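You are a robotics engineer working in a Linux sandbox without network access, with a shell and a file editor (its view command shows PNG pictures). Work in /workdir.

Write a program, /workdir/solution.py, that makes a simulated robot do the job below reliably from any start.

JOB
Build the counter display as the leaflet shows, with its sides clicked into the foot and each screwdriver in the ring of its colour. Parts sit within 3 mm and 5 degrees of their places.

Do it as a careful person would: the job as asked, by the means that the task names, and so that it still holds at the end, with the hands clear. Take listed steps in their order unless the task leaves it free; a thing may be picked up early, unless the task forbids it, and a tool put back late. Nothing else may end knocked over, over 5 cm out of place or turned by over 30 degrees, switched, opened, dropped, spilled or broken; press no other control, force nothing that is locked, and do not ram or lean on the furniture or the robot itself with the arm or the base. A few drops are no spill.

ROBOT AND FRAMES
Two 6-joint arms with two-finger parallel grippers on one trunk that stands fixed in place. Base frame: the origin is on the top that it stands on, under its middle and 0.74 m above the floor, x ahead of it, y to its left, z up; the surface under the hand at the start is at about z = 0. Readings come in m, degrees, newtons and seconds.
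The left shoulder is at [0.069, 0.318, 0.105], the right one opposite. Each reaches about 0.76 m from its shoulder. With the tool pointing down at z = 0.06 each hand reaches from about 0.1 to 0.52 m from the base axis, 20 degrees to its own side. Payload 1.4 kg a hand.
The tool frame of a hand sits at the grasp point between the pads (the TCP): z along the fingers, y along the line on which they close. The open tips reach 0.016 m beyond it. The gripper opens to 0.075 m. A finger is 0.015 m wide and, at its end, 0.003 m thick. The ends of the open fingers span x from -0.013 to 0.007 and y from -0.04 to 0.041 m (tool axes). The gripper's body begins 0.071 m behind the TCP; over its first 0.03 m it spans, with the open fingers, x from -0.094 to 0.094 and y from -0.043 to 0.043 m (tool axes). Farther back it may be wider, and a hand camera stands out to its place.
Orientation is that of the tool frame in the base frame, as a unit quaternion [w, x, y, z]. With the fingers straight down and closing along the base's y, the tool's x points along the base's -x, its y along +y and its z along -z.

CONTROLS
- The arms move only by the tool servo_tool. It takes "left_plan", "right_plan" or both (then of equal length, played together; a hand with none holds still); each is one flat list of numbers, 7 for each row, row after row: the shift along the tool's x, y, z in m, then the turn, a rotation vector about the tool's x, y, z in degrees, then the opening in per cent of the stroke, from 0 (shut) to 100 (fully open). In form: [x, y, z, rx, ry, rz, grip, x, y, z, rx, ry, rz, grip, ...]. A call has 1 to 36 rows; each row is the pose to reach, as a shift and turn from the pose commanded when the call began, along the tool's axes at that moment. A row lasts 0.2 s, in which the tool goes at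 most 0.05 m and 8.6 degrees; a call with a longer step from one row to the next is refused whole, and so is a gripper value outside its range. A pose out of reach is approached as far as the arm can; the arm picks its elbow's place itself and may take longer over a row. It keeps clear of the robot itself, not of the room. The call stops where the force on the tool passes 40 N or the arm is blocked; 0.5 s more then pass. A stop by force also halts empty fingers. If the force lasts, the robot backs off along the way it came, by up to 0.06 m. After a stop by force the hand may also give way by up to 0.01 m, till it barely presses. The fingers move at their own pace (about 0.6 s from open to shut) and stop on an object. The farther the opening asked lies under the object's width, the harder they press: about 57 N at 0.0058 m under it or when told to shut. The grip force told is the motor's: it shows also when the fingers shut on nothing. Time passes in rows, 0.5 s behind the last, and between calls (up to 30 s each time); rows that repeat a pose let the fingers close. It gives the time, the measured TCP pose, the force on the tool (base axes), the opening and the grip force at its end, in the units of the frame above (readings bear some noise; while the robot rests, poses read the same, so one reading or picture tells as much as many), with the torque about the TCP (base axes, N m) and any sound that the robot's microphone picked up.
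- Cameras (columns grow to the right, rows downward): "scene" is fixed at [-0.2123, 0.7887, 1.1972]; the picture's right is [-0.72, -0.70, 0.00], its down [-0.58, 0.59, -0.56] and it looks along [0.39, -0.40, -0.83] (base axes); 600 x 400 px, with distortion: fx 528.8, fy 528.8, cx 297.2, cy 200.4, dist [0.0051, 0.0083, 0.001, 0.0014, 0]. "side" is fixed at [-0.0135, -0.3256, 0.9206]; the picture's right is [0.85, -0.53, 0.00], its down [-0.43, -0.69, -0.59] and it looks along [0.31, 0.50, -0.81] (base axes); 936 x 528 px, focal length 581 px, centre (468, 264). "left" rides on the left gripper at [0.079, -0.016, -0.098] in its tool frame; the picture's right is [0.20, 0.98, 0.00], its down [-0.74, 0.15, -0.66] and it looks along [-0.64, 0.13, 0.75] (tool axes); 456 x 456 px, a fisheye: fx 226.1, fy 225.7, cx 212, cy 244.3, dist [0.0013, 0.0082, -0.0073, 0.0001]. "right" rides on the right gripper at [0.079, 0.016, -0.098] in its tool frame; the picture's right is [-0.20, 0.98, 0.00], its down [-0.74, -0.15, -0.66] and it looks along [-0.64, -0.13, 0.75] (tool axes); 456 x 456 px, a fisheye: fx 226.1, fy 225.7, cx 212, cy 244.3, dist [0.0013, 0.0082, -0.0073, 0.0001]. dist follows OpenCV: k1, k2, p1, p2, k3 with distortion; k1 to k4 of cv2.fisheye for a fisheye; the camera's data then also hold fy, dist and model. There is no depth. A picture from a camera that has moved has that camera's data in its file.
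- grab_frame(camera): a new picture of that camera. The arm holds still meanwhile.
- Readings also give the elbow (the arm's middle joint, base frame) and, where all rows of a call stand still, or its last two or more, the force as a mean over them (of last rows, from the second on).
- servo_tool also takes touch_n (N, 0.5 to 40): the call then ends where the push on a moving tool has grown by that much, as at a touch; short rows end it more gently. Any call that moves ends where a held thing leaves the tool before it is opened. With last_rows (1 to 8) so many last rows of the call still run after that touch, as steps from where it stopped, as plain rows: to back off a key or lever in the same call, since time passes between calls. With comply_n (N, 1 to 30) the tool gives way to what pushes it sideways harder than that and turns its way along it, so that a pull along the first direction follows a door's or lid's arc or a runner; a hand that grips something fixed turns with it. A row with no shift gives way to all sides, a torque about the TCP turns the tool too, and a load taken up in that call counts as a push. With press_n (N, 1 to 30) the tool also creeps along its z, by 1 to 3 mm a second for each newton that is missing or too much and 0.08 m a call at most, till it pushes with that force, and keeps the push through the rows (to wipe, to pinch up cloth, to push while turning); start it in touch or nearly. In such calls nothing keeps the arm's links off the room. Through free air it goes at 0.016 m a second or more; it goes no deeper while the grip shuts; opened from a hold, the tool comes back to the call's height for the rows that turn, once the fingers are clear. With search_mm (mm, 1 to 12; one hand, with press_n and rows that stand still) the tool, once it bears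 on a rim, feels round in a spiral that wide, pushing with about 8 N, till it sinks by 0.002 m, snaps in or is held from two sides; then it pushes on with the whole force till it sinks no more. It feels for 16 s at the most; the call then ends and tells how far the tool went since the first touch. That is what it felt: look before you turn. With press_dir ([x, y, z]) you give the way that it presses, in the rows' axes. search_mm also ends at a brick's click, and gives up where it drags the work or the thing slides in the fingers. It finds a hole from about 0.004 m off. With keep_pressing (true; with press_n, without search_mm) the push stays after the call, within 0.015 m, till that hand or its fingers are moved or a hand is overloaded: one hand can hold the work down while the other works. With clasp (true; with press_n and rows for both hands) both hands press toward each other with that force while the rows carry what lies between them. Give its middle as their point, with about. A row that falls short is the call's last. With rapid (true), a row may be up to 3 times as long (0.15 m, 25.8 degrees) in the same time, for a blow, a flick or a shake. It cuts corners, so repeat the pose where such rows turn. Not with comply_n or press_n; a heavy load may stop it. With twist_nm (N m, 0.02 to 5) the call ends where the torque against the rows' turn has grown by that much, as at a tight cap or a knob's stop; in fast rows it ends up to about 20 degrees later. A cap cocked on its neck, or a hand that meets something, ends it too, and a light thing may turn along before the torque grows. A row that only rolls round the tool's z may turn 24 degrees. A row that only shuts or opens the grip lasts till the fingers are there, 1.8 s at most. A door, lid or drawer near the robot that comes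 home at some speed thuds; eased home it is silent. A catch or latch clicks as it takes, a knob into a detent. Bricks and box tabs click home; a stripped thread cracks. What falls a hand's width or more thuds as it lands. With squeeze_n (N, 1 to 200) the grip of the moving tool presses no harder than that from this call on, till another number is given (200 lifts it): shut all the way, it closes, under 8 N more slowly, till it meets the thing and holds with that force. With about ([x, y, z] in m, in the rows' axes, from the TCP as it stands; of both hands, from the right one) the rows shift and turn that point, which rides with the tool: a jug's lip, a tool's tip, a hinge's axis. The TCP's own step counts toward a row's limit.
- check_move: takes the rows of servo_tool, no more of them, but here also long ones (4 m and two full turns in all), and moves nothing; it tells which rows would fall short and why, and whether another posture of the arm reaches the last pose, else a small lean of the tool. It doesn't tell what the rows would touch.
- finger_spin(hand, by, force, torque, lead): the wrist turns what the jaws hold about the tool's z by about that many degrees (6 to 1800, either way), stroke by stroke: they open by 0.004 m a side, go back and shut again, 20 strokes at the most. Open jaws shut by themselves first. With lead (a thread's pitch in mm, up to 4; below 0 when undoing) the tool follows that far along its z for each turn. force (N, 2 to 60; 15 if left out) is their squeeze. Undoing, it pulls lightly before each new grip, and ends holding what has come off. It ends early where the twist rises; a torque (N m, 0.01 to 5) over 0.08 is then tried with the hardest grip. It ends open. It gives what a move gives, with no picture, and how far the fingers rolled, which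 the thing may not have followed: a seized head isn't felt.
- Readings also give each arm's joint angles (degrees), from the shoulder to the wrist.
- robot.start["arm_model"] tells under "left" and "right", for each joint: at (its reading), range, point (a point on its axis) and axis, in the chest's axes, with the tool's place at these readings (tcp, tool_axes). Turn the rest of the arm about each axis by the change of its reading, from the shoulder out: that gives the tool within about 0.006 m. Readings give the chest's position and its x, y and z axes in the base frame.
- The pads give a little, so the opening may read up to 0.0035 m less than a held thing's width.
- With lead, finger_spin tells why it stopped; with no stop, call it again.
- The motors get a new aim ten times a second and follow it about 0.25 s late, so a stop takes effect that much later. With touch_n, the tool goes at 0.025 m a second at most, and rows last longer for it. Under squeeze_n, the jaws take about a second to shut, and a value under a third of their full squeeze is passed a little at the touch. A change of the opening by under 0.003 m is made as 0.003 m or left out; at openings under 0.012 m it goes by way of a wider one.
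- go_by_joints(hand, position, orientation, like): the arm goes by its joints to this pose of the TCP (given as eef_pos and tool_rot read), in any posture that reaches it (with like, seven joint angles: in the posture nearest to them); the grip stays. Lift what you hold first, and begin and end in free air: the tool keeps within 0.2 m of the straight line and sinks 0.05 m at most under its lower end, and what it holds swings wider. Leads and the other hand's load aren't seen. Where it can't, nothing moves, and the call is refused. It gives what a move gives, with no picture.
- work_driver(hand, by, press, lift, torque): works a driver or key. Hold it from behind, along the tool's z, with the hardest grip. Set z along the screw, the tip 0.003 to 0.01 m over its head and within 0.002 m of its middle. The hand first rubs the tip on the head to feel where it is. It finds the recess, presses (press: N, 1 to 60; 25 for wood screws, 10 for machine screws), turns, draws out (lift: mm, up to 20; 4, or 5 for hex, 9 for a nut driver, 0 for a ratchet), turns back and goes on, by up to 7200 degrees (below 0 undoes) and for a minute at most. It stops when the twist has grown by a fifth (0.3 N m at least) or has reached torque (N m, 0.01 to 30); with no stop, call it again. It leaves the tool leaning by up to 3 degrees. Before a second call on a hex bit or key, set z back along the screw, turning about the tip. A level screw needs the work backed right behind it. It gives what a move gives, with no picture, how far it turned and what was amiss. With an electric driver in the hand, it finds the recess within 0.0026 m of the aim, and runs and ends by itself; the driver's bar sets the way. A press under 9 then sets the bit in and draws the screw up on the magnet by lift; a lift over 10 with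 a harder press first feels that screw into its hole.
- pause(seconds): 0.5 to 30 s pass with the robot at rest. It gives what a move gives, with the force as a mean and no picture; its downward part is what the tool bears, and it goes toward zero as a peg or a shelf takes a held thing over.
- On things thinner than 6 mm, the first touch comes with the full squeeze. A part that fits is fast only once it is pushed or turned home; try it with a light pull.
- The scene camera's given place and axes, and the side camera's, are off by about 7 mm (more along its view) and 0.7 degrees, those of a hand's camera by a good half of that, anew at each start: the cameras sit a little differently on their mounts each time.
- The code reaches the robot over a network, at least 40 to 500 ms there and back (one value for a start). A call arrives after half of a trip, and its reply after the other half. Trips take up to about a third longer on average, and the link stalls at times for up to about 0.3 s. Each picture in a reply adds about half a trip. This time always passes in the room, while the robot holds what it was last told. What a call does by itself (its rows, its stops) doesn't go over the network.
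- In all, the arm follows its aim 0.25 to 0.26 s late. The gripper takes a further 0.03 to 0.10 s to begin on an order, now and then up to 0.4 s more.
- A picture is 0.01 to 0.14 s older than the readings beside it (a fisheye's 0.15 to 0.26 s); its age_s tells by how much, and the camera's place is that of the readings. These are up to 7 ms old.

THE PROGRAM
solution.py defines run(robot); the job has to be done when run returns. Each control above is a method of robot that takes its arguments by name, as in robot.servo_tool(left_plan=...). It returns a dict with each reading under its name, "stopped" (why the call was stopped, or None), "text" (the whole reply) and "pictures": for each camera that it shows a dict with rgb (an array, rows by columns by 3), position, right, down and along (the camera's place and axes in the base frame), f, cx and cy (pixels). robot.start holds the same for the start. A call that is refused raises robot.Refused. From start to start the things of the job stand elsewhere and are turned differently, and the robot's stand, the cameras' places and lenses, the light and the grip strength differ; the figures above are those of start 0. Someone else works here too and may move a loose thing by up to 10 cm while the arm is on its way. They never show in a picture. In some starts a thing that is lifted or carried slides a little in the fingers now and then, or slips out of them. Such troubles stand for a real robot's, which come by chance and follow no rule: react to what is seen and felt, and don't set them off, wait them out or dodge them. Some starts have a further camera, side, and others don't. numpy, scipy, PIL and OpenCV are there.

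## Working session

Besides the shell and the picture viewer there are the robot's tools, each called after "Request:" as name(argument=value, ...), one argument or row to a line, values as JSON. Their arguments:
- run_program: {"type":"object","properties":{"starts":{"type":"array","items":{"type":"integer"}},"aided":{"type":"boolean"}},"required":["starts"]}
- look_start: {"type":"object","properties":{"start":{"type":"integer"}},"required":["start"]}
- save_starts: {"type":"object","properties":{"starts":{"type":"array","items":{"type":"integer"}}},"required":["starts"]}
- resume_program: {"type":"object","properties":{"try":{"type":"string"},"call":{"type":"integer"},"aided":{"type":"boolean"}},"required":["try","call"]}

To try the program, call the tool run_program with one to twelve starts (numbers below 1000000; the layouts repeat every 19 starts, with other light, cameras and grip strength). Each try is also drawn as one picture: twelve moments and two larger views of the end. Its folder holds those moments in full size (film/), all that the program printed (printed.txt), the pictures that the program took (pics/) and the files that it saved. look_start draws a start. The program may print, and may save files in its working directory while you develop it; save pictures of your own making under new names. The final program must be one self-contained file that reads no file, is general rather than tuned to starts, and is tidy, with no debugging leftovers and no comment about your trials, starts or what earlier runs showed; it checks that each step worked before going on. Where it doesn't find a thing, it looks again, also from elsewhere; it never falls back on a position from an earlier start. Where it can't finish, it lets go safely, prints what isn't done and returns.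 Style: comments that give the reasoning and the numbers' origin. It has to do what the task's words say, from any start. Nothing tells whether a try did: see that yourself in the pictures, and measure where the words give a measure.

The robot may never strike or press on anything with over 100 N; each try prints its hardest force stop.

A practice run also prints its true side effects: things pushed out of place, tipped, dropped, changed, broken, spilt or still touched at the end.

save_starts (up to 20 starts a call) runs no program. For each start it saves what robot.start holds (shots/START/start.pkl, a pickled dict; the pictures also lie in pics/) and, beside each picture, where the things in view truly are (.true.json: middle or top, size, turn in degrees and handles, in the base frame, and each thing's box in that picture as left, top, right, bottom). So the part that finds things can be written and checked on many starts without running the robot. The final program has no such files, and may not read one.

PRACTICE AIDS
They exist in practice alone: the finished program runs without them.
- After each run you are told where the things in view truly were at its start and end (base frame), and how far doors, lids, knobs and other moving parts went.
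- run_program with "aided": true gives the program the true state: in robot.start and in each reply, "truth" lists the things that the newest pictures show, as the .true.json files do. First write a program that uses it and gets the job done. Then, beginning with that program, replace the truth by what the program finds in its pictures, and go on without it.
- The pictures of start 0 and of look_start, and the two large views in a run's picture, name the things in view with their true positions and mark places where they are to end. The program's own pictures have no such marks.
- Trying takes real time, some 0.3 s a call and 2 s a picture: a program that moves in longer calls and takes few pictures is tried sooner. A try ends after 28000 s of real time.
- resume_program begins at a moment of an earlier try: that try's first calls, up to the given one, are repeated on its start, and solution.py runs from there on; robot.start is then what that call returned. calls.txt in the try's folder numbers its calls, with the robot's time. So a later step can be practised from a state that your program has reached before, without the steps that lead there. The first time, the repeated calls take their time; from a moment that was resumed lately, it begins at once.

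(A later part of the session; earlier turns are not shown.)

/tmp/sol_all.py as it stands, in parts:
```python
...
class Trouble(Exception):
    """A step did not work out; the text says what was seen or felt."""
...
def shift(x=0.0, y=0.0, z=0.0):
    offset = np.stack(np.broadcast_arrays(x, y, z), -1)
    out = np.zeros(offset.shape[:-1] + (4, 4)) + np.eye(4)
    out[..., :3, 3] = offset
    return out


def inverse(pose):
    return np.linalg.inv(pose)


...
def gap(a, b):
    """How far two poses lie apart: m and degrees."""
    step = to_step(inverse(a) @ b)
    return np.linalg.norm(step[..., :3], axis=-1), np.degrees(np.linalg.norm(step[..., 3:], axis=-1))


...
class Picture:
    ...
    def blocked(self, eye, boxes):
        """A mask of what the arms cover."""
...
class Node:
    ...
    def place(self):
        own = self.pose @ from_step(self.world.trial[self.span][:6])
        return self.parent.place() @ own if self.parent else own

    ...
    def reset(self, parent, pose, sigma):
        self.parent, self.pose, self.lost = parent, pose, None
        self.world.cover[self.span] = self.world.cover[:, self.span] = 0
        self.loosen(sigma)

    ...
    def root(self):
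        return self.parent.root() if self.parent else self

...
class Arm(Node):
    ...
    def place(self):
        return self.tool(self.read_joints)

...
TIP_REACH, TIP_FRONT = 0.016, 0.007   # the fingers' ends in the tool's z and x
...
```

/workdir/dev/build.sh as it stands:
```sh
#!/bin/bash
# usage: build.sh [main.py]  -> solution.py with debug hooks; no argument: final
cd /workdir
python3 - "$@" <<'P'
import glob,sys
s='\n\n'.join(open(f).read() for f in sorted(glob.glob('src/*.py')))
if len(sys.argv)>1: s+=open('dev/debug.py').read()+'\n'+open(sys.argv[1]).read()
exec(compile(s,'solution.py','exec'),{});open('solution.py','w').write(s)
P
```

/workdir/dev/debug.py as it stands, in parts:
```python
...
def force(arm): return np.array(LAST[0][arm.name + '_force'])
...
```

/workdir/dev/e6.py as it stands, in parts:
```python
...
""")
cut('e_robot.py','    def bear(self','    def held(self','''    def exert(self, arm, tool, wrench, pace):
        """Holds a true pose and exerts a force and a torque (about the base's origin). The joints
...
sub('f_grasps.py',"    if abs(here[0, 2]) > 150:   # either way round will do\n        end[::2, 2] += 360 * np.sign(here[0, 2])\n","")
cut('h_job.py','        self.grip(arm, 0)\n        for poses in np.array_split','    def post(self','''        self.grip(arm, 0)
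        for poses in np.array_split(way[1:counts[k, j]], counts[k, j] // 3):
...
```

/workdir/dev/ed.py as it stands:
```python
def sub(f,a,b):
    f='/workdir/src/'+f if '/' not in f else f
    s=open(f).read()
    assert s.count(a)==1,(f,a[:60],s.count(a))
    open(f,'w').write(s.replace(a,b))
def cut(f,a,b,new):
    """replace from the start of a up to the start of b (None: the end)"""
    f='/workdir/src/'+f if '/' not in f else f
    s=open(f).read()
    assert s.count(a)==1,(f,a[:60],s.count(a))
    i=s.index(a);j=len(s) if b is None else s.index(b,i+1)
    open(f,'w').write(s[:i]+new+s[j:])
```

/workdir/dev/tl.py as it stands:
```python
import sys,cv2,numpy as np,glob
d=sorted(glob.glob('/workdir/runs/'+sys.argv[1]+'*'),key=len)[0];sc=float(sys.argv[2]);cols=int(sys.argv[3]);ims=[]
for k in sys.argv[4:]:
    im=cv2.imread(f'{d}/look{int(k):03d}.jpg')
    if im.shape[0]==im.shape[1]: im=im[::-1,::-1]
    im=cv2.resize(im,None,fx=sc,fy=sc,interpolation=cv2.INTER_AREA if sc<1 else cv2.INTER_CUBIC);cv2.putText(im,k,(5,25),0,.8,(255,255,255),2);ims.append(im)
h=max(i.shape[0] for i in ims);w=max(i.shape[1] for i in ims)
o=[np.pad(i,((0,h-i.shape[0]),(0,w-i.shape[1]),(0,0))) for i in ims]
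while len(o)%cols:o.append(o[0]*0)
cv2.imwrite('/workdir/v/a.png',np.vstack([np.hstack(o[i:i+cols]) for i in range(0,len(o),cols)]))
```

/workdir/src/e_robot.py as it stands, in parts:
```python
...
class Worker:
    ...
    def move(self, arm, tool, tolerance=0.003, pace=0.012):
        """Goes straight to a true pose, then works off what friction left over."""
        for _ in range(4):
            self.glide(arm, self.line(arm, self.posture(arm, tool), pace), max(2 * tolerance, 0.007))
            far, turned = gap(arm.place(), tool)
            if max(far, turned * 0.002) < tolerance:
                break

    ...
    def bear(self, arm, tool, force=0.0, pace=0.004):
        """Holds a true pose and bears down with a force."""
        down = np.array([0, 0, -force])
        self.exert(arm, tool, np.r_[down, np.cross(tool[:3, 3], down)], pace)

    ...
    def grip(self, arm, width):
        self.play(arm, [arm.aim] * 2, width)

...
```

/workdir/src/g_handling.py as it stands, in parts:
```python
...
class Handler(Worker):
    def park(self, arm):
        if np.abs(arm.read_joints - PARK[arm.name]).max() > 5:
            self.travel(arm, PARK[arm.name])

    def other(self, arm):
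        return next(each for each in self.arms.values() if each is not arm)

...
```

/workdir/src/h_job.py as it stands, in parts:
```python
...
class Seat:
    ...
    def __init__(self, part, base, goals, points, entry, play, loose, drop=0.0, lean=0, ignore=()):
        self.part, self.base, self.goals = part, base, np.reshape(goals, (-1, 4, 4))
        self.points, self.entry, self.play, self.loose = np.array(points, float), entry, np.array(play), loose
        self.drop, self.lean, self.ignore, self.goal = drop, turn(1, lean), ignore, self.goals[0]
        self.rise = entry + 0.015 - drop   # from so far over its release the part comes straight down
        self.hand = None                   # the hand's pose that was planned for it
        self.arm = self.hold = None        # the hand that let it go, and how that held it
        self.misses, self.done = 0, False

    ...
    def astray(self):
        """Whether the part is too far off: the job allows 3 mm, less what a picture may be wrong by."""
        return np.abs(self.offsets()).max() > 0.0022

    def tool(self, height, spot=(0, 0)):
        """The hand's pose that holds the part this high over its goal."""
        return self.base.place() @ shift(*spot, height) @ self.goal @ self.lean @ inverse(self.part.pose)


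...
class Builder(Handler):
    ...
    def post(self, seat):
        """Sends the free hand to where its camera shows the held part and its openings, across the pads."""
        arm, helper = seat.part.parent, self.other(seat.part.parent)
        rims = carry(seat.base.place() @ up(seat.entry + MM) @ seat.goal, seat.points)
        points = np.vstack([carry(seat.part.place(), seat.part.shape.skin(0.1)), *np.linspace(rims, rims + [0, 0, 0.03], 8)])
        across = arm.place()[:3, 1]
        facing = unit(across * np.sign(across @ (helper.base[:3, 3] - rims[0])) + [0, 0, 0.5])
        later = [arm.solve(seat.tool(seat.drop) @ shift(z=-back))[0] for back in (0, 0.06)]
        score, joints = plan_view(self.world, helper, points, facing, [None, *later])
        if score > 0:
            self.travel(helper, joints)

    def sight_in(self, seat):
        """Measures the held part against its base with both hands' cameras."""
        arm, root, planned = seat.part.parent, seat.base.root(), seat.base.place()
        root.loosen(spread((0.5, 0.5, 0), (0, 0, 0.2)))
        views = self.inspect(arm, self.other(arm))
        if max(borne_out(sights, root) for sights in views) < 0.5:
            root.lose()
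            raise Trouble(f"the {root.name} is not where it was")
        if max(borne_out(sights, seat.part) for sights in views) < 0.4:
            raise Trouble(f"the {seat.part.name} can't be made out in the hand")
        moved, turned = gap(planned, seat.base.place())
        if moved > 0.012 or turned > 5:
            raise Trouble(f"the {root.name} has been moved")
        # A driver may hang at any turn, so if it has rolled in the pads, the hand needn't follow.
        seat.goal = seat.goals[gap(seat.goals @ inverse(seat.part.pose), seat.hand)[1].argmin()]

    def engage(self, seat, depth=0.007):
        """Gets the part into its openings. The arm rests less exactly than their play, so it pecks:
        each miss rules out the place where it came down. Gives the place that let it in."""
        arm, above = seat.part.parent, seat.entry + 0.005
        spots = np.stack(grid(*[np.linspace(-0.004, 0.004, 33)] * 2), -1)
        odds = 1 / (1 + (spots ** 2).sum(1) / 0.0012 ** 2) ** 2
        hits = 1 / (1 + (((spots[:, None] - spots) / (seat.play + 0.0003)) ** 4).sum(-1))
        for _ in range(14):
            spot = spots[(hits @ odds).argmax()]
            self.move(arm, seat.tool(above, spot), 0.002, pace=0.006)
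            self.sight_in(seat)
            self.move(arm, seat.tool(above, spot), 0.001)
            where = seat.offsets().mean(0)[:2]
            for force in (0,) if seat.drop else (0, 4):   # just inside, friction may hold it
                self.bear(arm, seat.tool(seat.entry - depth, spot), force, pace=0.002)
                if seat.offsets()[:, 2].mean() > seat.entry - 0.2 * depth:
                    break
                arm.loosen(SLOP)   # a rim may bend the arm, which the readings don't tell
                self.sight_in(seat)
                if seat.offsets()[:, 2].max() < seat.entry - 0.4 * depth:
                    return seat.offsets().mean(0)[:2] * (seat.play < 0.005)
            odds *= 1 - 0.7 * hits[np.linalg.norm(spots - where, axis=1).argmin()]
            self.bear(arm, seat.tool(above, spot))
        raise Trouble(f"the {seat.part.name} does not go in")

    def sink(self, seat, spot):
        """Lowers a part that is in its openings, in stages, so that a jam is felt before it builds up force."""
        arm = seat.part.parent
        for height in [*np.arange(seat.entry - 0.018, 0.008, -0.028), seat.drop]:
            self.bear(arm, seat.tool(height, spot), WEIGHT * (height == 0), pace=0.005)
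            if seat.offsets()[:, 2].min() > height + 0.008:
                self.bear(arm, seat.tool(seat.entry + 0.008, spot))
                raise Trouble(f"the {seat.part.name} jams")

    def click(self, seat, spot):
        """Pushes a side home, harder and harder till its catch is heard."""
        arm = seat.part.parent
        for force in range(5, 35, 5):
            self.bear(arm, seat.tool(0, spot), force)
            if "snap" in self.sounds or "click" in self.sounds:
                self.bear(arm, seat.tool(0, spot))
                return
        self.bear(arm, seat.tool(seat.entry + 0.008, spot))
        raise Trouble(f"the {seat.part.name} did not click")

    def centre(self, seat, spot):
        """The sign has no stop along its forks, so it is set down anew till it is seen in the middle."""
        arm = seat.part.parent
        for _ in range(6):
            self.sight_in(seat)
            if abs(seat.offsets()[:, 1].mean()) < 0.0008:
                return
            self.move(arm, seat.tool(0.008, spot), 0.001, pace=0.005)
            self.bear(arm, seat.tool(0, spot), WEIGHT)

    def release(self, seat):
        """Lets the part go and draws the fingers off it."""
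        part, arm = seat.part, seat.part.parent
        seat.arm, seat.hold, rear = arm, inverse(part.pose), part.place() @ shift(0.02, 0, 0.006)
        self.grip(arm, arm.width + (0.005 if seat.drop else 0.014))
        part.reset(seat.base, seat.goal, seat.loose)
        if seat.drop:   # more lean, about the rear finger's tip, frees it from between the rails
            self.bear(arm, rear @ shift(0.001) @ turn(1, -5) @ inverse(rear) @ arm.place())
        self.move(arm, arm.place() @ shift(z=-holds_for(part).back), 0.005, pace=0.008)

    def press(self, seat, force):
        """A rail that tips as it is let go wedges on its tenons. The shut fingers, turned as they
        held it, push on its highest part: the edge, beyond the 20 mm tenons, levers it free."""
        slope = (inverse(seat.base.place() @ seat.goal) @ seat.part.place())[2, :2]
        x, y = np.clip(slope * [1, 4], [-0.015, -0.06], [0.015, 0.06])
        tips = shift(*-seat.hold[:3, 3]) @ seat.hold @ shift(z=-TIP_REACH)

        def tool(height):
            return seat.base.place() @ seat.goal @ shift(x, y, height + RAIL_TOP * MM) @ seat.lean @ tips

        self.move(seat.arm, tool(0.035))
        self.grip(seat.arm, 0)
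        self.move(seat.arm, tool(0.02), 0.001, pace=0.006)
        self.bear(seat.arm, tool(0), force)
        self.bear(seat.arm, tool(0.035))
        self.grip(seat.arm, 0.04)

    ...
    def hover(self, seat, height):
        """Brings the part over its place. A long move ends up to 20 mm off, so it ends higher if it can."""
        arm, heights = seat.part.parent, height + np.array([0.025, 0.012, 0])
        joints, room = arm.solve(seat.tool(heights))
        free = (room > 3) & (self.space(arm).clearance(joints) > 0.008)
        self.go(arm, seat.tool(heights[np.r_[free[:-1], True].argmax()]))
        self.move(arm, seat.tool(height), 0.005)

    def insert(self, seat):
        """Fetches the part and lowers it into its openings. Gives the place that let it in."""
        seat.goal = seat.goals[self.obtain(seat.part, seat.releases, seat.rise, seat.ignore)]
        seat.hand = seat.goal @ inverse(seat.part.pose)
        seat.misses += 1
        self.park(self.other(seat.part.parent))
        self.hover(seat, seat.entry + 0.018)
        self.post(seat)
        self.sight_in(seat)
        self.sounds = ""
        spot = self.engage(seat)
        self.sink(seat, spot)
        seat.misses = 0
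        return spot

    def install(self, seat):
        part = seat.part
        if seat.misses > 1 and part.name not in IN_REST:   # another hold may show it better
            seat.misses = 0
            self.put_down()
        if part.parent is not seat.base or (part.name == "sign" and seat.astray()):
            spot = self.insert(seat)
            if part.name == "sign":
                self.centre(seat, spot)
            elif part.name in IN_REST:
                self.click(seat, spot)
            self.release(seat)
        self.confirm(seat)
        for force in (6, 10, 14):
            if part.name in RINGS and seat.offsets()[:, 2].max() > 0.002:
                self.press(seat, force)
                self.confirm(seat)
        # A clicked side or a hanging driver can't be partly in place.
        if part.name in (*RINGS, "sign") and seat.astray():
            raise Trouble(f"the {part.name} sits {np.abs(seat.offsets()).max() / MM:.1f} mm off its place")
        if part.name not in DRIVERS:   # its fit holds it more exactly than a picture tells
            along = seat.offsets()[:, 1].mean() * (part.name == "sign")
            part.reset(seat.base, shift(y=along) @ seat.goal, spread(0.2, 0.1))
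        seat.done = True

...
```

```bash
cd /workdir; cat > /tmp/e1.py <<'E'
exec(open('dev/ed.py').read())
sub('e_robot.py', "max(2 * tolerance, 0.007))", "max(2 * tolerance, 0.009))")
cut('h_job.py', "    def click(self, seat, spot):", "    def centre(", '''    def click(self, seat, spot):
        """Pushes a side home, harder and harder till its catch is heard. So hard a push may be stopped
        as blocked. That is passed over: to draw back after the click would lift the foot."""
        def push(force):
            with contextlib.suppress(Trouble):
                self.bear(seat.arm, seat.tool(0, spot), force)

        for newtons in range(5, 35, 5):
            push(newtons)
            if "snap" in self.sounds or "click" in self.sounds:
                push(0)
                return
        self.bear(seat.arm, seat.tool(seat.entry + 0.008, spot))
        raise Trouble(f"the {seat.part.name} did not click")

''')
sub('h_job.py', '''        part, arm = seat.part, seat.part.parent
        seat.arm, seat.hold, rear = arm, inverse(part.pose), part.place() @ shift(0.02, 0, 0.006)
        self.grip(arm, arm.width + (0.005 if seat.drop else 0.014))
        part.reset(seat.base, seat.goal, seat.loose)
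''', '''        part, arm, rear = seat.part, seat.arm, seat.part.place() @ shift(0.02, 0, 0.006)
        part.reset(seat.base, seat.goal, seat.loose)
        self.grip(arm, arm.width + (0.005 if seat.drop else 0.014))
''')
sub('h_job.py', '''        seat.hand = seat.goal @ inverse(seat.part.pose)
        seat.misses += 1
        self.park(self.other(seat.part.parent))
''', '''        seat.arm, seat.hand = seat.part.parent, seat.goal @ inverse(seat.part.pose)
        seat.misses += 1
        self.park(self.other(seat.arm))
''')
sub('h_job.py', '''        self.hand = None                   # the hand's pose that was planned for it
        self.arm = self.hold = None        # the hand that let it go, and how that held it
''', '''        self.arm = self.hand = None        # the arm that brings it, and the hand's pose that was planned
''')
sub('h_job.py', "tips = shift(*-seat.hold[:3, 3]) @ seat.hold @ shift(z=-TIP_REACH)", "tips = shift(*-seat.hand[:3, 3]) @ seat.hand @ shift(z=-TIP_REACH)")
sub('h_job.py', '''    def tool(self, height, spot=(0, 0)):
''', '''    def needs_fetching(self):
        """Not so if the part was let go there, or slipped out right over its place: then a look comes first."""
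        part = self.part
        if part.pose is None:
            return self.arm is None or gap(part.lost, self.base.place() @ self.goal)[0] > self.entry + 0.03
        return part.parent is not self.base or (part.name == "sign" and part.lost is None and self.astray())

    def tool(self, height, spot=(0, 0)):
''')
sub('h_job.py', '''        if part.parent is not seat.base or (part.name == "sign" and seat.astray()):
''', '''        if seat.needs_fetching():
''')
sub('h_job.py', '''        arm, helper = seat.part.parent, self.other(seat.part.parent)
''', '''        arm, helper = seat.arm, self.other(seat.arm)
''')
sub('h_job.py', "arm, root, planned = seat.part.parent, seat.base.root()", "arm, root, planned = seat.arm, seat.base.root()")
sub('h_job.py', "arm, above = seat.part.parent, seat.entry", "arm, above = seat.arm, seat.entry")
sub('h_job.py', '''before it builds up force."""
        arm = seat.part.parent
''', '''before it builds up force."""
        arm = seat.arm
''')
sub('h_job.py', '''till it is seen in the middle."""
        arm = seat.part.parent
''', '''till it is seen in the middle."""
        arm = seat.arm
''')
sub('h_job.py', "arm, heights = seat.part.parent, height", "arm, heights = seat.arm, height")
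E
python3 /tmp/e1.py; grep -n "part.parent" src/h_job.py; cat dev/x20.py; grep -n checkpoint runs/046_start88/log.txt runs/046_start90/log.txt | head -30
```

```text
38:        return part.parent is not self.base or (part.name == "sign" and part.lost is None and self.astray())
320:        seat.arm, seat.hand = seat.part.parent, seat.goal @ inverse(seat.part.pose)
def run(robot):
    self = resume(Builder, robot, '043_start82', 'moved')
    for arm in self.arms.values():
        arm.note(robot.start); arm.aim = arm.read
        self.grips[arm.name] = 100 * arm.width / STROKE
    self.recover()
    for seat in self.seats[2:4]: print(self.insist(self.install, seat))
    self.insist(self.withdraw)
runs/046_start88/log.txt:46:checkpoint front call 31 time 95.0
runs/046_start88/log.txt:48:checkpoint foot call 31 time 95.0
runs/046_start88/log.txt:59:checkpoint first_above call 49 time 145.7
runs/046_start88/log.txt:88:checkpoint first_in call 72 time 177.7
runs/046_start88/log.txt:93:checkpoint first call 76 time 181.1
runs/046_start88/log.txt:102:checkpoint second_above call 98 time 241.7
runs/046_start88/log.txt:142:checkpoint second_in call 127 time 283.6
runs/046_start88/log.txt:147:checkpoint second call 131 time 286.9
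runs/046_start88/log.txt:156:checkpoint three_above call 151 time 345.7
runs/046_start88/log.txt:171:checkpoint three_in call 164 time 360.2
runs/046_start88/log.txt:176:checkpoint three call 168 time 363.0
runs/046_start88/log.txt:202:checkpoint two_above call 204 time 446.9
runs/046_start90/log.txt:43:checkpoint front call 32 time 97.4
runs/046_start90/log.txt:45:checkpoint foot call 32 time 97.4
runs/046_start90/log.txt:54:checkpoint first_above call 50 time 154.4
runs/046_start90/log.txt:79:checkpoint first_above call 88 time 244.2
```

```bash
cd /workdir; dev/build.sh dev/x0.py
```

```text
(no output)
```

Request:
run_program(
  starts=[90,88],
)

```text
start 90: the program ran to its end; ended at 1247 s after 521 calls; force stops 0; side effects: none; picture: runs/047_start90/film.png
truly, at the start (base frame, m): display foot middle [0.351, 0.12, 0.013], turned -92.0 degrees; display sign middle [0.309, -0.253, 0.06], turned 3.0 degrees; green stubby screwdriver middle [0.208, 0.296, 0.013], turned -17.0 degrees; orange stubby screwdriver middle [0.132, 0.444, 0.013], turned 3.0 degrees; two-hole rail middle [0.208, 0.092, 0.007], turned -76.0 degrees; red screwdriver middle [0.382, 0.372, 0.013], turned 93.0 degrees; blue screwdriver middle [0.375, 0.449, 0.013], turned 100.0 degrees; yellow screwdriver middle [0.382, 0.321, 0.013], turned 91.0 degrees; three-hole rail middle [0.465, 0.115, 0.007], turned -90.0 degrees; stepped display side middle [0.261, -0.116, 0.101], turned -87.0 degrees; stepped display side middle [0.265, -0.186, 0.101], turned -87.0 degrees; yellow selector cam middle [0.265, -0.323, 0.029], turned -20.0 degrees; clear model cover middle [0.425, -0.42, 0.012], turned -90.0 degrees; slotted panel rest middle [0.305, -0.183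, 0.013], turned -87.0 degrees; toothed ratchet wheel middle [0.275, -0.41, 0.025], turned -90.0 degrees; display leaflet middle [0.603, 0.138, 0.133], turned -89.0 degrees
truly, at the end (base frame, m): display foot middle [0.351, 0.12, 0.013], turned -92.0 degrees; display sign middle [0.401, 0.118, 0.216], turned 88.0 degrees; green stubby screwdriver middle [0.314, 0.159, 0.098], turned -90.0 degrees; orange stubby screwdriver middle [0.312, 0.082, 0.098], turned -104.0 degrees; two-hole rail middle [0.312, 0.121, 0.081], turned -92.0 degrees; red screwdriver middle [0.365, 0.193, 0.136], turned -161.0 degrees; blue screwdriver middle [0.363, 0.121, 0.136], turned -62.0 degrees; yellow screwdriver middle [0.361, 0.048, 0.136], turned -68.0 degrees; three-hole rail middle [0.363, 0.12, 0.129], turned -92.0 degrees; stepped display side middle [0.354, 0.23, 0.102], turned -92.0 degrees; stepped display side middle [0.348, 0.01, 0.102], turned -92.0 degrees; wide bronze bush middle [0.27, -0.5, 0.005], turned -90.0 degrees; toothed ratchet wheel middle [0.275, -0.41, 0.025], turned -90.0 degrees; yellow selector cam middle [0.265, -0.323, 0.029], turned -20.0 degrees; yellow bit holder carton middle [0.245, 0.66, 0.008], turned 5.0 degrees; clear model cover middle [0.425, -0.42, 0.012], turned -90.0 degrees
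truly, parts that move: brown mailer right inner wall turns from 90 (shut) to 0 (open) degrees: -0 at the start, -0 to -0 on the way, -0 at the end; brown mailer right wall top turns from 90 (shut) to 0 (open) degrees: -0 at the start, -0 to -0 on the way, -0 at the end
[187] The display is built.

start 88: the program ran to its end; ended at 1101 s after 496 calls; force stops 0; side effects: none; picture: runs/047_start88/film.png
truly, at the start (base frame, m): display foot middle [0.336, 0.272, 0.013], turned -82.0 degrees; display sign middle [0.243, -0.081, 0.06], turned 0.0 degrees; green stubby screwdriver middle [0.13, 0.425, 0.013], turned -23.0 degrees; orange stubby screwdriver middle [0.193, 0.544, 0.013], turned 19.0 degrees; two-hole rail middle [0.202, 0.238, 0.007], turned -89.0 degrees; red screwdriver middle [0.376, 0.531, 0.013], turned 89.0 degrees; blue screwdriver middle [0.393, 0.589, 0.013], turned 85.0 degrees; yellow screwdriver middle [0.405, 0.468, 0.013], turned 95.0 degrees; three-hole rail middle [0.471, 0.24, 0.007], turned -89.0 degrees; stepped display side middle [0.203, 0.059, 0.101], turned -90.0 degrees; stepped display side middle [0.203, -0.011, 0.101], turned -90.0 degrees; clear model cover middle [0.425, -0.27, 0.012], turned -90.0 degrees; toothed ratchet wheel middle [0.275, -0.26, 0.025], turned -90.0 degrees; wide bronze bush middle [0.27, -0.35, 0.005], turned -90.0 degrees; yellow selector cam middle [0.265, -0.173, 0.029], turned -20.0 degrees; display leaflet middle [0.616, 0.215, 0.133], turned -89.0 degrees
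truly, at the end (base frame, m): display foot middle [0.336, 0.272, 0.013], turned -83.0 degrees; display sign middle [0.386, 0.279, 0.216], turned -83.0 degrees; green stubby screwdriver middle [0.294, 0.304, 0.098], turned -53.0 degrees; orange stubby screwdriver middle [0.304, 0.229, 0.098], turned -72.0 degrees; two-hole rail middle [0.298, 0.267, 0.081], turned -83.0 degrees; red screwdriver middle [0.339, 0.345, 0.136], turned -122.0 degrees; blue screwdriver middle [0.348, 0.274, 0.136], turned -133.0 degrees; yellow screwdriver middle [0.358, 0.203, 0.136], turned -81.0 degrees; three-hole rail middle [0.348, 0.274, 0.129], turned -83.0 degrees; stepped display side middle [0.321, 0.381, 0.102], turned -82.0 degrees; stepped display side middle [0.35, 0.163, 0.102], turned -82.0 degrees; ratchet model base middle [0.325, -0.52, 0.037], turned -90.0 degrees; wide bronze bush middle [0.27, -0.35, 0.005], turned -90.0 degrees; toothed ratchet wheel middle [0.275, -0.26, 0.025], turned -90.0 degrees; green model pawl middle [0.317, -0.723, 0.011], turned -82.0 degrees; clear model cover middle [0.425, -0.27, 0.012], turned -90.0 degrees
truly, parts that move: brown mailer right inner wall turns from 90 (shut) to 0 (open) degrees: -0 at the start, -0 to -0 on the way, -0 at the end
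[56] install: the fingers missed the two-hole rail
[181] The display is built.
```

```bash
cd /workdir; grep -n "blocked" runs/047*/log.txt; awk '/INSTALL two-hole/{f=1} /INSTALL sign/{f=0} f' runs/047_start88/log.txt | cut -c1-150 | head -30; cat dev/t82.py; cat dev/lib.py | head -60
```

```text
INSTALL two-hole rail t 323.2 call 141
 PICK two-hole rail left at [ 0.  0. 23.] z [-0.    0.09 -1.  ] x [-0.    1.    0.09]
  look 54 left c147 t348 [-0.7  1.4  6.9 -0.6  0.  -0.3] foot:0.80/156 rest:1.00/26 leaflet:0.98/20 first:0.89/23 second:0.92/85 three:0.93/153 two:0.
  look 55 left c149 t351 [ 0.8  1.6  2.8  0.1 -0.2  0. ] first:0.09/11 foot:0.66/120 rest:1.00/14 leaflet:1.00/12 second:0.98/42 three:0.89/33 two:0.9
  look 56 left c151 t354 [ 0.5  0.2  1.5 -0.1 -0.2 -0.1] foot:0.52/99 leaflet:1.00/10 second:0.98/38 two:0.84/198
install: the fingers missed the two-hole rail
INSTALL two-hole rail t 366.8 call 160
 PICK two-hole rail left at [  0. -15.  23.] z [ 0.   -0.09 -1.  ] x [-0.    1.   -0.09]
  look 57 left c163 t371 [-0.4  1.1  2.5  0.3 -0.1  0.1] first:0.32/11 foot:0.80/126 rest:1.00/27 leaflet:0.98/17 second:0.96/107 three:0.88/146 two:0
     found two 1.34 [191. 243.   0.]
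  look 58 left c163 t371 [ 0.   0.2  0.1  0.   0.  -0. ] first:0.32/11 foot:0.81/127 rest:1.00/27 leaflet:0.98/17 second:0.96/108 three:0.87/146 two:0
  look 59 left c166 t376 [ 0.7  0.2  1.8  0.1  0.  -0.3] foot:0.52/107 rest:1.00/28 leaflet:1.00/10 second:0.97/46 three:0.86/30 two:0.88/208
  look 60 left c168 t378 [ 0.2  0.   1.2  0.  -0.  -0.1] foot:0.49/93 rest:1.00/14 leaflet:1.00/8 second:1.00/43 three:0.82/7 two:0.88/196
   clamp w 0.0389 [-0.3  0.  -1.1 -0.   0.  -0. ]
  look 61 left c173 t385 [-0.6  0.8  0.4  0.1 -0.2 -0.1] foot:0.70/110 rest:1.00/11 leaflet:0.96/9 second:0.97/66 three:0.86/28 two:0.88/174
     in hand w 0.0389 [ 0.3 -2.6 -1.2  1.1  0.   0.2]
checkpoint two_above call 177 time 400.9
  look 62 left c178 t401 [-0.1  2.8  3.9 -0.2  0.1 -0.1] foot:0.90/40 rest:0.97/38 leaflet:0.58/19 first:0.70/7 second:0.73/9 three:0.95/180 two:0.87/
  look 63 right c179 t401 [0.8 1.2 0.  0.2 0.  0. ] blue:0.45/6 foot:0.68/125 rest:1.00/30 leaflet:0.86/42 first:0.82/53 second:0.98/80 three:0.86/23 
     in hand w 0.0389 [ 0.4 -2.8 -2.1  0.3  0.   0.1]
     seen [ 0.9 -4.5 36.3 -0.1 -4.5 35. ] rot [-0.3 -8.9  0.3]
  look 64 left c182 t405 [-0.4  0.8  1.   0.   0.1  0.1] leaflet:0.21/7 foot:0.90/43 rest:0.99/35 first:0.71/11 second:0.84/17 three:0.96/163 two:0.90
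  look 65 right c183 t405 [-0.1 -0.2  0.1 -0.   0.  -0. ] blue:0.45/6 foot:0.71/125 rest:1.00/30 leaflet:0.86/39 first:0.88/46 second:0.93/72 three:0.
     in hand w 0.0389 [ 0.1 -2.7 -1.3  0.9  0.1  0.1]
     seen [ 0.1 -1.4 20.2  0.3 -1.4 20.5] rot [ 0.1 -7.3 -0. ]
     bear (0,) [-0.1  0.6 10.4  0.3  0.6  9.8] rot [-0.2 -8.3 -0.1] F [ 0.1  0.1 -0.6]
  look 66 left c188 t414 [-0.5  0.3  0.7 -0.   0.   0. ] foot:0.96/79 rest:1.00/34 first:0.80/15 second:0.88/21 three:0.95/150 two:0.83/174
  look 67 right c189 t414 [-0.1 -0.1  0.2 -0.   0.   0. ] foot:0.68/125 rest:1.00/29 leaflet:0.88/38 first:0.83/35 second:0.93/66 three:0.93/33 two:0.
     in hand w 0.0389 [ 0.1 -2.7 -1.3  1.   0.  -0.1]
     seen [ 0.3 -0.1 10.2 -0.1 -0.1  9.4] rot [-0.2 -8.2  0.1]
exec(open('/workdir/dev/lib.py').read())
def dump(w,run,name):
    saved=w.world.save()
    plain = ([{k: (('node', w.world.nodes.index(v)) if isinstance(v, Node) else v) for k, v in d.items() if k not in ('world', 'shape', 'tried')} for d in saved[0]], saved[1])
    pickle.dump((plain,w.grips,w.world.breadth),open(f'runs/{run}/{name}.ck','wb'))
w=load_ck('043_start75','red'); seat=w.seats[-2]; g=seat.part
p=Planner(w.world,g,seat.releases(),seat.rise)
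picks=np.array([p.picks(a,g.place(),p.holds.poses)[:,0] for a in p.arms]); print('75',picks.max(1), p.wanted.max(1), p.set_aside(picks).max(1), g.place()[:3,2:].T)
w2,name,pic=load_look('043_start75',169); w2.world.breadth=w.world.breadth; seat=w2.seats[-2]; g=seat.part
p=Planner(w2.world,g,seat.releases(),seat.rise); print(p.spot()[:3,2:].T)
b=load_ck('043_start82','second').world.breadth
w,name,pic=load_look('043_start82',52); w.world.breadth=b; w.look(name,pic); seat=w.seats[2]; g=seat.part
print((inverse(w.things['foot'].place())@g.place())[:3,3]*1e3)
p=Planner(w.world,g,seat.releases(),seat.rise)
q=Planner(w.world,g,p.spots()[0][:30],p.holds.lift,narrow=True); arm,hold=q.pick(); print(arm.name,hold[:3,2:].T,q.picks(arm,g.place(),hold[None]))
dump(w,'043_start82','moved')
import time,glob,pickle,json,sys,os
src=''.join(open(f).read()+'\n\n' for f in sorted(glob.glob('/workdir/src/*.py')))
open('/tmp/sol_all.py','w').write(src)
exec(compile(src,'/tmp/sol_all.py','exec'))
np.set_printoptions(precision=2,suppress=True,linewidth=170)
def start(s): return pickle.load(open(f'/workdir/shots/{s}/start.pkl','rb'))
def truth(s):
    out=[]
    for k in (s,(s+19)%38):
        for f in sorted(glob.glob(f'/workdir/shots/{k}/pics/*.true.json')):
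            if k!=s and False: continue
            for t in json.load(open(f))['things']:
                if not any(o['name']==t['name'] and np.abs(np.subtract(o['centre'],t['centre'])).max()<.02 for o in out): out.append(t)
        break
    return out
def true_poses(tr):
    P={};sides=[]
    for t in tr:
        n=t['name'];c=np.array(t['centre']);y=t['yaw']
        if n=='display foot': P['foot']=shift(c[0],c[1],0)@turn(2,y+90)
        elif n.endswith('rail'): P[n]=shift(c[0],c[1],c[2]-.007)@turn(2,y+90)
        elif n=='slotted panel rest': P['rest']=shift(c[0],c[1],0)@turn(2,y+90)
        elif n=='display sign': P['sign']=shift(c[0],c[1],c[2]-.055)@turn(2,y+90)
        elif n=='stepped display side': sides.append(shift(c[0],c[1],c[2]-.076)@turn(2,y+90))
        elif n.endswith('screwdriver') and n.split()[0]+' driver' in DRIVERS and t['size'][2] in (.096,.2):
            st='stubby' in n
            # tip heading = yaw-90
            P[n.split()[0]+' driver']=shift(c[0],c[1],.0125)@turn(2,y-90)@turn(1,-90)@shift(z=-.008 if st else 0)
    sides.sort(key=lambda p:-p[1,3])
    for n,p in zip(('first side','second side'),sides): P[n]=p
    return P
def draw(picture,sights,scale=2,gamma=.8):
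    im=(255*(picture.data['rgb']/255.)**gamma).astype('uint8')[...,::-1]
    im=cv2.resize(im,None,fx=scale,fy=scale,interpolation=cv2.INTER_CUBIC)
    eye=picture.camera.place()
    for s in sights:
        px,_=s.project(eye)
        ok=np.ones(len(px),bool)
        if hasattr(s,'found'): ok=(np.abs(((s.found-px)*s.normals).sum(1))<1.2)&(s.clear>.2)
        for p,o in zip(px,ok):
            q=((p+.5)*scale-.5).round().astype(int)
            if 0<=q[0]<im.shape[1] and 0<=q[1]<im.shape[0]: im[q[1],q[0]]=(0,255,0) if o else (0,0,255); 
            if scale>=2 and 0<=q[0]<im.shape[1]-1 and 0<=q[1]<im.shape[0]-1: im[q[1]:q[1]+2,q[0]:q[0]+2]=im[q[1],q[0]]
    return im
def tile(ims,cols,out):
    h=max(i.shape[0] for i in ims);w=max(i.shape[1] for i in ims)
    o=[np.pad(i,((0,h-i.shape[0]),(0,w-i.shape[1]),(0,0))) for i in ims]
    while len(o)%cols:o.append(o[0]*0)
    cv2.imwrite(out,np.vstack([np.hstack(o[i:i+cols]) for i in range(0,len(o),cols)]))
def truth(s):
    out=[]
    for k in (s%19,s%19+19):
        for f in sorted(glob.glob(f'/workdir/shots/{k}/pics/*.true.json')):
            for t in json.load(open(f))['things']:
                if not any(o['name']==t['name'] and np.abs(np.subtract(o['centre'],t['centre'])).max()<.03 for o in out): out.append(t)
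    return out
def revive(world, plain):
    world.restore(([{k: (world.nodes[v[1]] if isinstance(v, tuple) and v[0] == 'node' else v) for k, v in d.items()} for d in plain[0]], plain[1].astype(float)))
def mmdeg(T): return to_step(T) * [1e3, 1e3, 1e3, 57.3, 57.3, 57.3]
class Fake:
```

```bash
cd /workdir; python3 dev/tl.py 047_start88 0.7 2 56 57 61 62; sed -n 148,162p runs/047_start88/calls.txt; grep -h "in hand" runs/04[56]*/log.txt | awk '$4>0.035{print $0}' | tr -d '[]' | awk '{printf "%.0f\n",$6}' | sort -n | uniq -c
```

```text
148 351.2 s servo_tool
149 351.3 s grab_frame
150 354.0 s servo_tool
151 354.0 s grab_frame
152 355.8 s servo_tool
153 357.0 s servo_tool
154 358.2 s servo_tool
155 359.4 s servo_tool
156 360.8 s servo_tool
157 362.4 s servo_tool
158 363.6 s servo_tool
159 365.6 s servo_tool
160 366.8 s servo_tool
161 369.3 s servo_tool
162 370.9 s servo_tool
     10 -3
     31 -0
     73 0
```

View /workdir/v/a.png

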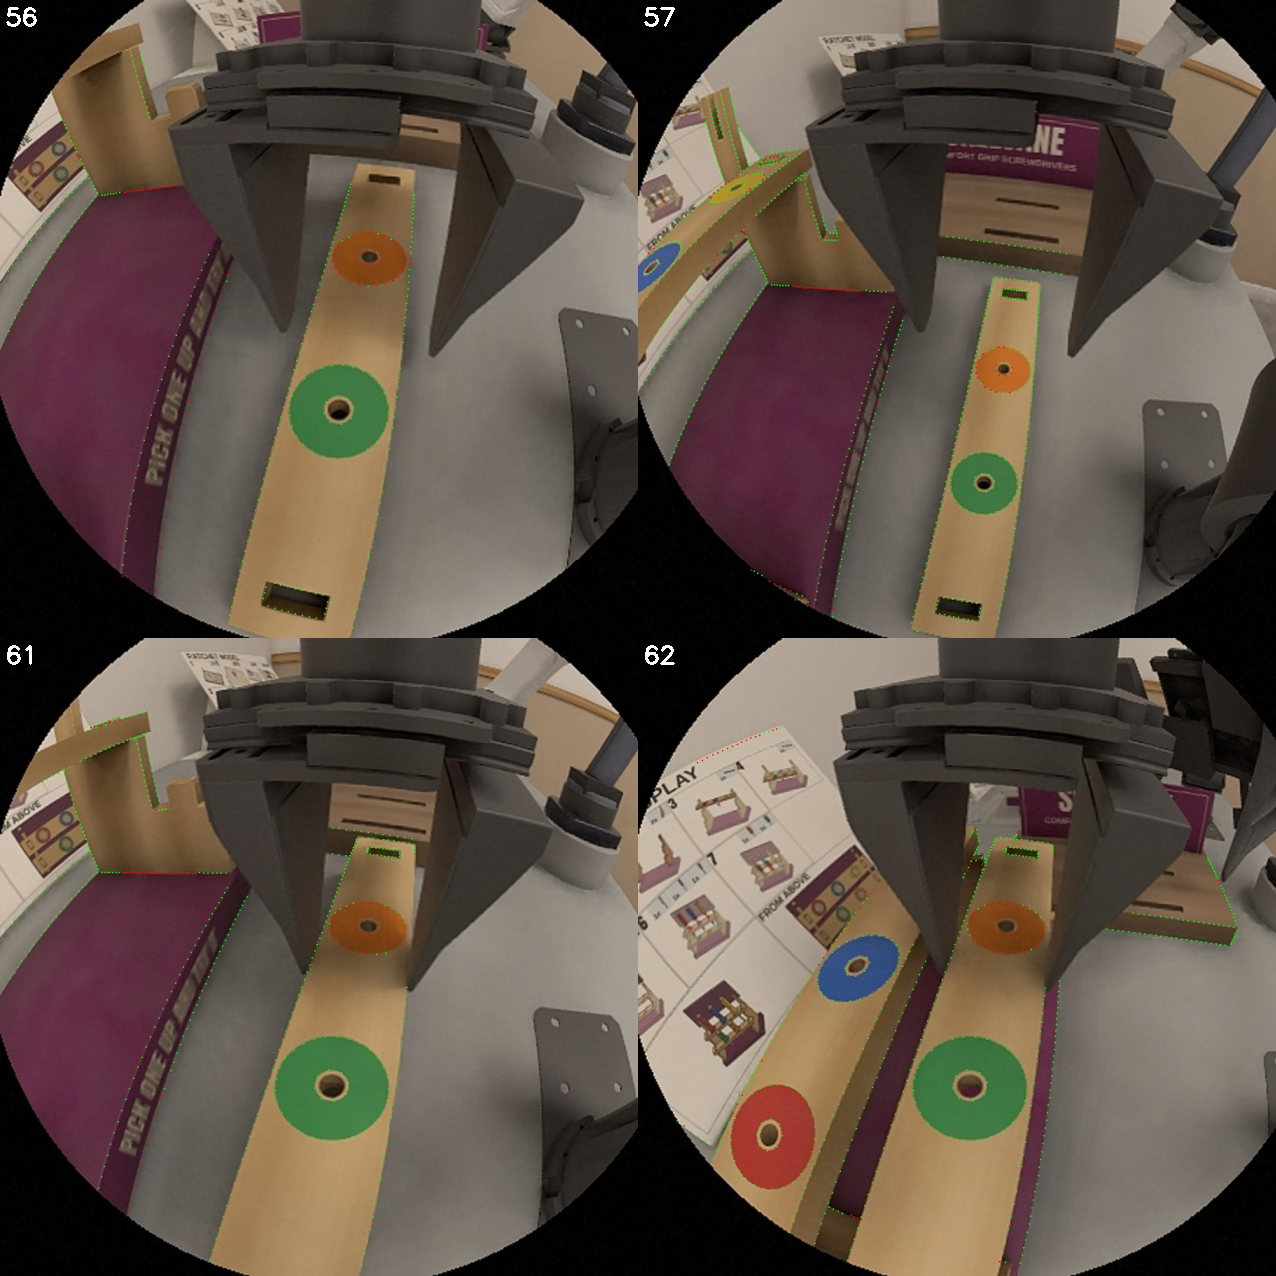

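```bash
cd /workdir; grep -n "def fit_fingers" -A32 src/c_vision.py; sed -n 60,100p dev/lib.py; for r in runs/04[567]*; do echo -n "$r "; grep "in hand w 0.008\|in hand w 0.03" $r/log.txt | tr -d '[]' | awk '{s+=$6;n++} END{printf "%.2f\n", s/n}'; done
```

```text
490:    def fit_fingers(self, picture):
491-        """The open fingers show how the camera sits on the hand."""
492-        arm = picture.camera.parent
493-        shape = finger_shape(arm.width)
494-        _, cover = self.fit(picture, lambda: [Sight(picture, arm, shape, picture.camera.place(), None)],
495-                            (14, 9, 6, 4, 3, 2, 2))
496-        self.commit(cover)
497-
498-    def blur(self, picture, things):
499-        """By about how many pixels the things as a whole may be off in the picture."""
500-        eye = picture.camera.place()
501-        middle = np.mean([thing.place()[:3, 3] for thing in things], 0)
502-        slope = adjoint(shift(*-middle)) @ (np.mean([thing.slope() for thing in things], 0) - picture.camera.slope())
503-        off = np.sqrt(np.trace(slope[:3] @ self.cover @ slope[:3].T))
504-        return picture.data["f"] * off / max(np.linalg.norm(middle - eye[:3, 3]), 0.2)
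505-
506-    def aim(self, picture, things):
507-        """Where edges could be mixed up, first tries many poses of the camera against the things' colours."""
508-        camera, boxes = picture.camera, self.arm_boxes()
509-        places = [thing.place() for thing in things]
510-        slope = adjoint(inverse(camera.place())) @ (camera.slope() - np.mean([t.slope() for t in things], 0))
511-        prior = slope @ self.cover @ slope.T + np.diag(spread(0.1, 0.01) ** 2)
512-        eye, mean, cover = camera.place(), np.zeros(6), 2 * prior
513-        for count in (1500, 500, 300, 300):
514-            steps = self.rng.multivariate_normal(mean, cover, count, method="cholesky")
515-            change = eye @ inverse(eye @ from_step(steps))
516-            score = -0.01 * (steps @ np.linalg.inv(prior) * steps).sum(1)
517-            for thing, place in zip(things, places):
518-                value, seen = picture.probe(thing.shape, change @ place, eye, boxes)
519-                score += value + seen
520-            best = steps[np.argsort(-score)[:15]]
521-            mean, cover = best.mean(0), np.cov(best.T) + 0.1 * cover
522-        self.trial = self.cover @ slope.T @ np.linalg.solve(prior, mean)
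class Fake:
    def __init__(s,st): s.start=st
def rundir(run): return sorted(glob.glob('/workdir/runs/'+run+'*'),key=len)[0]
def load_look(run,k,w=None):
    d=rundir(run);s0=int(d.split('start')[1].split('_')[0])%38
    w=w or Builder(Fake(pickle.load(open(d+'/start.pkl','rb')) if os.path.exists(d+'/start.pkl') else start(s0)))
    name,data,plain=pickle.load(open(f'{d}/look{k:03d}.pkl','rb'));revive(w.world,plain)
    pic=Picture(w.world.cameras[name],data);pic.balance(pic.camera.place())
    return w,name,pic
def _follow(self, read):
    self.read = read; self.read_joints = solve_joints(self.base, read)[0]; self.aim = read
Arm.follow = _follow
def load_ck(run,name):
    d=rundir(run);w=Builder(Fake(pickle.load(open(d+'/start.pkl','rb'))))
    plain,w.grips,w.world.breadth=pickle.load(open(f'{d}/{name}.ck','rb'));revive(w.world,plain)
    return w
runs/045_start94 0.08
runs/046_start87 0.11
runs/046_start88 -2.53
runs/046_start89 0.13
runs/046_start90 0.02
runs/046_start91 0.26
runs/046_start92 0.13
runs/046_start93 0.05
runs/046_start95 0.20
runs/046_start96 -0.02
runs/046_start97 0.08
runs/046_start98 0.13
runs/046_start99 -0.03
runs/047_start88 -2.76
runs/047_start90 0.08
```

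```bash
cd /workdir; sed -n 1,190p src/c_vision.py
```

```text
# ---------------------------------------------------------------------------------------------
# Pictures
# ---------------------------------------------------------------------------------------------

# ln(red / green) and ln(blue / green) of each material once the table is made grey, the share of
# that which is left where the surface shines, and the scatter.
COLOURS = {PURPLE: (0.95, 0.62, 0.4, 0.16), WOOD: (0.27, -0.45, 0.65, 0.1), RED: (1.4, -0.3, 0.55, 0.2),
           BLUE: (-0.55, 0.72, 0.5, 0.17), YELLOW: (0.25, -1.8, 0.47, 0.17), GREEN: (-0.9, -0.68, 0.55, 0.18),
           ORANGE: (0.75, -0.85, 0.7, 0.13), PAPER: (0.05, -0.08, 0.0, 0.1)}


def chroma(rgb):
    logs = np.log(rgb + 3)   # the 3 counts keep the grain of dark pixels from looking like colour
    return logs[..., ::2] - logs[..., 1:2]


def sample(image, pixels):
    """Interpolated values at pixels (rows x columns x 2)."""
    return cv2.remap(image, pixels.astype(np.float32), None, cv2.INTER_LINEAR, borderMode=cv2.BORDER_REPLICATE)


def hidden(eye, points, boxes):
    """Which points lie behind one of the boxes (a stack of poses, and half sizes)."""
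    poses, half = boxes
    local = inverse(poses)
    start = carry(local, eye)[:, None].astype(np.float32)
    way = carry(local, points).astype(np.float32) - start
    way[way == 0] = 1e-9
    middle, reach = -start / way, np.abs(half[:, None].astype(np.float32) / way)
    enter, leave = (middle - reach).max(-1), (middle + reach).min(-1)
    return ((enter < leave) & (enter < 1) & (enter > 0)).any(0)


class Picture:
    def __init__(self, camera, data):
        self.camera, self.data = camera, data
        self.fisheye = data.get("model") == "fisheye"
        self.rgb = data["rgb"].astype(np.float32)
        self.tones = np.sqrt(self.rgb)   # evens out the grain between light and dark
        self.maps = {}

    def pixels(self, local):
        """Where points in the camera's axes are drawn."""
        data, k = self.data, self.data.get("dist", np.zeros(5))
        x, y, z = np.moveaxis(local, -1, 0)
        if self.fisheye:
            radius = np.hypot(x, y) + 1e-12
            angle = np.minimum(np.arctan2(radius, z), 1.4)
            scale = angle * np.polyval([*k[3::-1], 1], angle * angle) / radius
            x, y = x * scale, y * scale
        else:
            x, y = np.clip([x, y] / np.maximum(z, 1e-3), -2, 2)
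            square = x * x + y * y
            scale = np.polyval([k[4], k[1], k[0], 1], square)
            x, y = (x * scale + 2 * k[2] * x * y + k[3] * (square + 2 * x * x),
                    y * scale + 2 * k[3] * x * y + k[2] * (square + 2 * y * y))
        return np.stack([data["f"] * x + data["cx"], data.get("fy", data["f"]) * y + data["cy"]], -1)

    def within(self, pixels, margin=3):
        size = np.array(self.rgb.shape[1::-1])
        inside = ((pixels > margin) & (pixels < size - 1 - margin)).all(-1)
        if self.fisheye:   # the corners beyond the lens's circle are black
            inside &= np.linalg.norm(pixels - size / 2, axis=-1) < 0.52 * size[0] - margin
        return inside

    def balance(self, eye):
        """Takes the colour cast off: the table, gathered over this camera's pictures, is grey."""
        table = np.stack(grid(np.arange(0.05, 0.5, 0.02), np.arange(-0.4, 0.5, 0.02), 0.0), -1)
        pixels = self.pixels(carry(inverse(eye), table))
        smooth = cv2.GaussianBlur(self.rgb, (0, 0), 0.6)
        seen = sample(smooth, pixels[None])[0][self.within(pixels)]
        greys = chroma(seen)[(np.abs(chroma(seen)).max(-1) < 0.25) & (seen.min(-1) > 55)]
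        self.camera.greys = np.vstack([self.camera.greys, greys])[:3000]
        self.chroma = chroma(smooth) - np.median(self.camera.greys, 0).astype(np.float32)
        self.light = smooth.max(-1)

    def likeness(self, colour):
        """How well each pixel fits the material: 0 to 1."""
        if colour not in self.maps:
            grey = ramp(np.abs(self.chroma).max(-1), 0.45, 0.25)
            if colour == BLACK:
                value = grey * ramp(self.light, 90, 60)
            elif colour == STEEL:
                value = grey
            else:
                a, b, faded, scatter = COLOURS[colour]
                share = np.clip(self.chroma @ np.float32([a, b]) / (a * a + b * b), faded, 1.3)
                miss = np.hypot(self.chroma[..., 0] - share * a, self.chroma[..., 1] - share * b)
                value = ramp(miss, 1.6 * scatter, 0.7 * scatter)
                if colour == PAPER:
                    value = value * ramp(self.light / np.median(self.light[self.light > 55]), 1.05, 1.3)
            self.maps[colour] = value.astype(np.float32)
        return self.maps[colour]

    def probe(self, shape, poses, eye, boxes):
        """For each pose of a stack: how much of the shape's colours the picture shows (-1 to 1),
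        and the share of its probes that are in view."""
        pixels = self.pixels(carry(inverse(eye) @ poses, shape.probes[:, :3]))
        seen = self.within(pixels) & (sample(self.blocked(eye, boxes), pixels) < 0.5)
        total, share = np.zeros((2, len(poses)))
        colours, signs = shape.probes[:, 3:].T
        wanted = np.unique(colours[signs > 0])
        for colour in wanted:
            values = sample(self.likeness(int(colour)), pixels)
            inner, outer = (colours == colour) & (signs > 0), (colours == colour) & (signs < 0)
            total += ((2 * values - 1) * seen)[:, inner].mean(1)
            share += seen[:, inner].mean(1)
            if outer.any():
                total -= (values * seen)[:, outer].mean(1)
        return total / len(wanted), share / len(wanted)

    def blocked(self, eye, boxes):
        """A mask of what the arms cover."""
        if "arms" not in self.maps:
            mask = np.zeros(self.rgb.shape[:2], np.float32)
            spread = np.stack(grid(*[np.linspace(-1, 1, 4)] * 3), -1)
            for pose, half in zip(*boxes):
                local = carry(inverse(eye) @ pose, spread * half)
                if (local[:, 2] > 0.02).sum() > 8:
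                    cv2.fillConvexPoly(mask, cv2.convexHull(self.pixels(local[local[:, 2] > 0.02]).astype(np.int32)), 1)
            self.maps["arms"] = mask
        return self.maps["arms"]

    def trace(self, pixels, normals, reach, colours, kinds):
        """Looks along each normal, `reach` pixels either way, for the edge that is expected there.
        Gives how far out it lies and how clear it is (0 to 1)."""
        steps = np.arange(-np.ceil(reach.max()) - 3, np.ceil(reach.max()) + 3.1, 0.5)
        lines = pixels[:, None] + steps[:, None] * normals[:, None]
        along = (normals[:, ::-1] * [1, -1])[:, None]
        tones = sum(sample(self.tones, lines + k * along) for k in (-0.8, 0, 0.8)) / 3
        change = cv2.GaussianBlur(tones[:, 2:] - tones[:, :-2], (5, 1), 1.0)[:, 4:-4]
        contrast = np.linalg.norm(change, axis=-1)
        like = np.zeros(lines.shape[:2], np.float32)
        for colour in np.unique(colours):
            like[colours == colour] = sample(self.likeness(int(colour)), lines[colours == colour])
        inner = np.maximum(like[:, 2:-8], like[:, :-10] * 0.8)
        outer = np.minimum(like[:, 8:-2], like[:, 10:])
        kind, darker = kinds[:, None], change.sum(-1) < 0
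        fits = np.select([kind == RIM, kind == OPENING, colours[:, None] == STEEL],
                         [0.7 * np.maximum(inner, outer) * (0.4 + 0.6 * np.minimum(inner, outer)), inner * darker, 0.7],
                         inner * (1 - 0.55 * outer))
        peak = np.zeros_like(fits, bool)
        peak[:, 1:-1] = (contrast[:, 1:-1] >= contrast[:, :-2]) & (contrast[:, 1:-1] > contrast[:, 2:])
        steps = steps[5:-5]
        clear = peak * fits * ramp(contrast, 0.12, 0.4) * (0.6 + 0.4 * ramp(contrast, 0.4, 2.0))
        clear = clear * (np.abs(steps) <= reach[:, None])
        best = np.clip((clear * np.exp(-0.7 * (steps / reach[:, None]) ** 2)).argmax(1), 1, len(steps) - 2)
        rows = np.arange(len(best))
        before, at, after = (contrast[rows, best + k] for k in (-1, 0, 1))
        fine = np.clip(0.5 * (before - after) / np.minimum(before - 2 * at + after, -1e-6), -0.5, 0.5)
        return steps[best] + 0.5 * fine, clear[rows, best]


# ---------------------------------------------------------------------------------------------
# What is known of the room. One Kalman filter holds the things, the cameras and the arms' own
# errors, so that each picture of any thing also tells where the hand truly is.
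# ---------------------------------------------------------------------------------------------

SLOP = spread(1.2, 0.3)   # how far a hand lies from where the model of its arm's errors puts it


class Node:
    """A camera or a thing: its pose in its parent's axes (or the base's), known only roughly."""

    def __init__(self, world, name, parent=None, pose=None, shape=None, sigma=np.zeros(6)):
        self.world, self.name, self.parent, self.pose, self.shape = world, name, parent, pose, shape
        self.span = world.allot(self, sigma)
        self.greys = np.zeros((1, 2))
        self.lost = None   # where it last was, while it is missing
        self.tried = []    # the arms and holds with which it was reached for

    def place(self):
        own = self.pose @ from_step(self.world.trial[self.span][:6])
        return self.parent.place() @ own if self.parent else own

    def slope(self):
        """The node's step in base axes for each of the filter's unknowns."""
        out = self.parent.slope() if self.parent else np.zeros((6, len(self.world.trial)))
        out[:, self.span] += adjoint(self.place())
        return out

    def commit(self):
        if self.pose is not None:
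            self.pose = self.pose @ from_step(self.world.trial[self.span][:6])

    def loosen(self, sigma, about=np.eye(4)):
        """Allows for an unseen move about a frame given in the node's axes."""
        span, root = slice(self.span.start, self.span.start + 6), adjoint(about) * sigma
        self.world.cover[span, span] += root @ root.T
```

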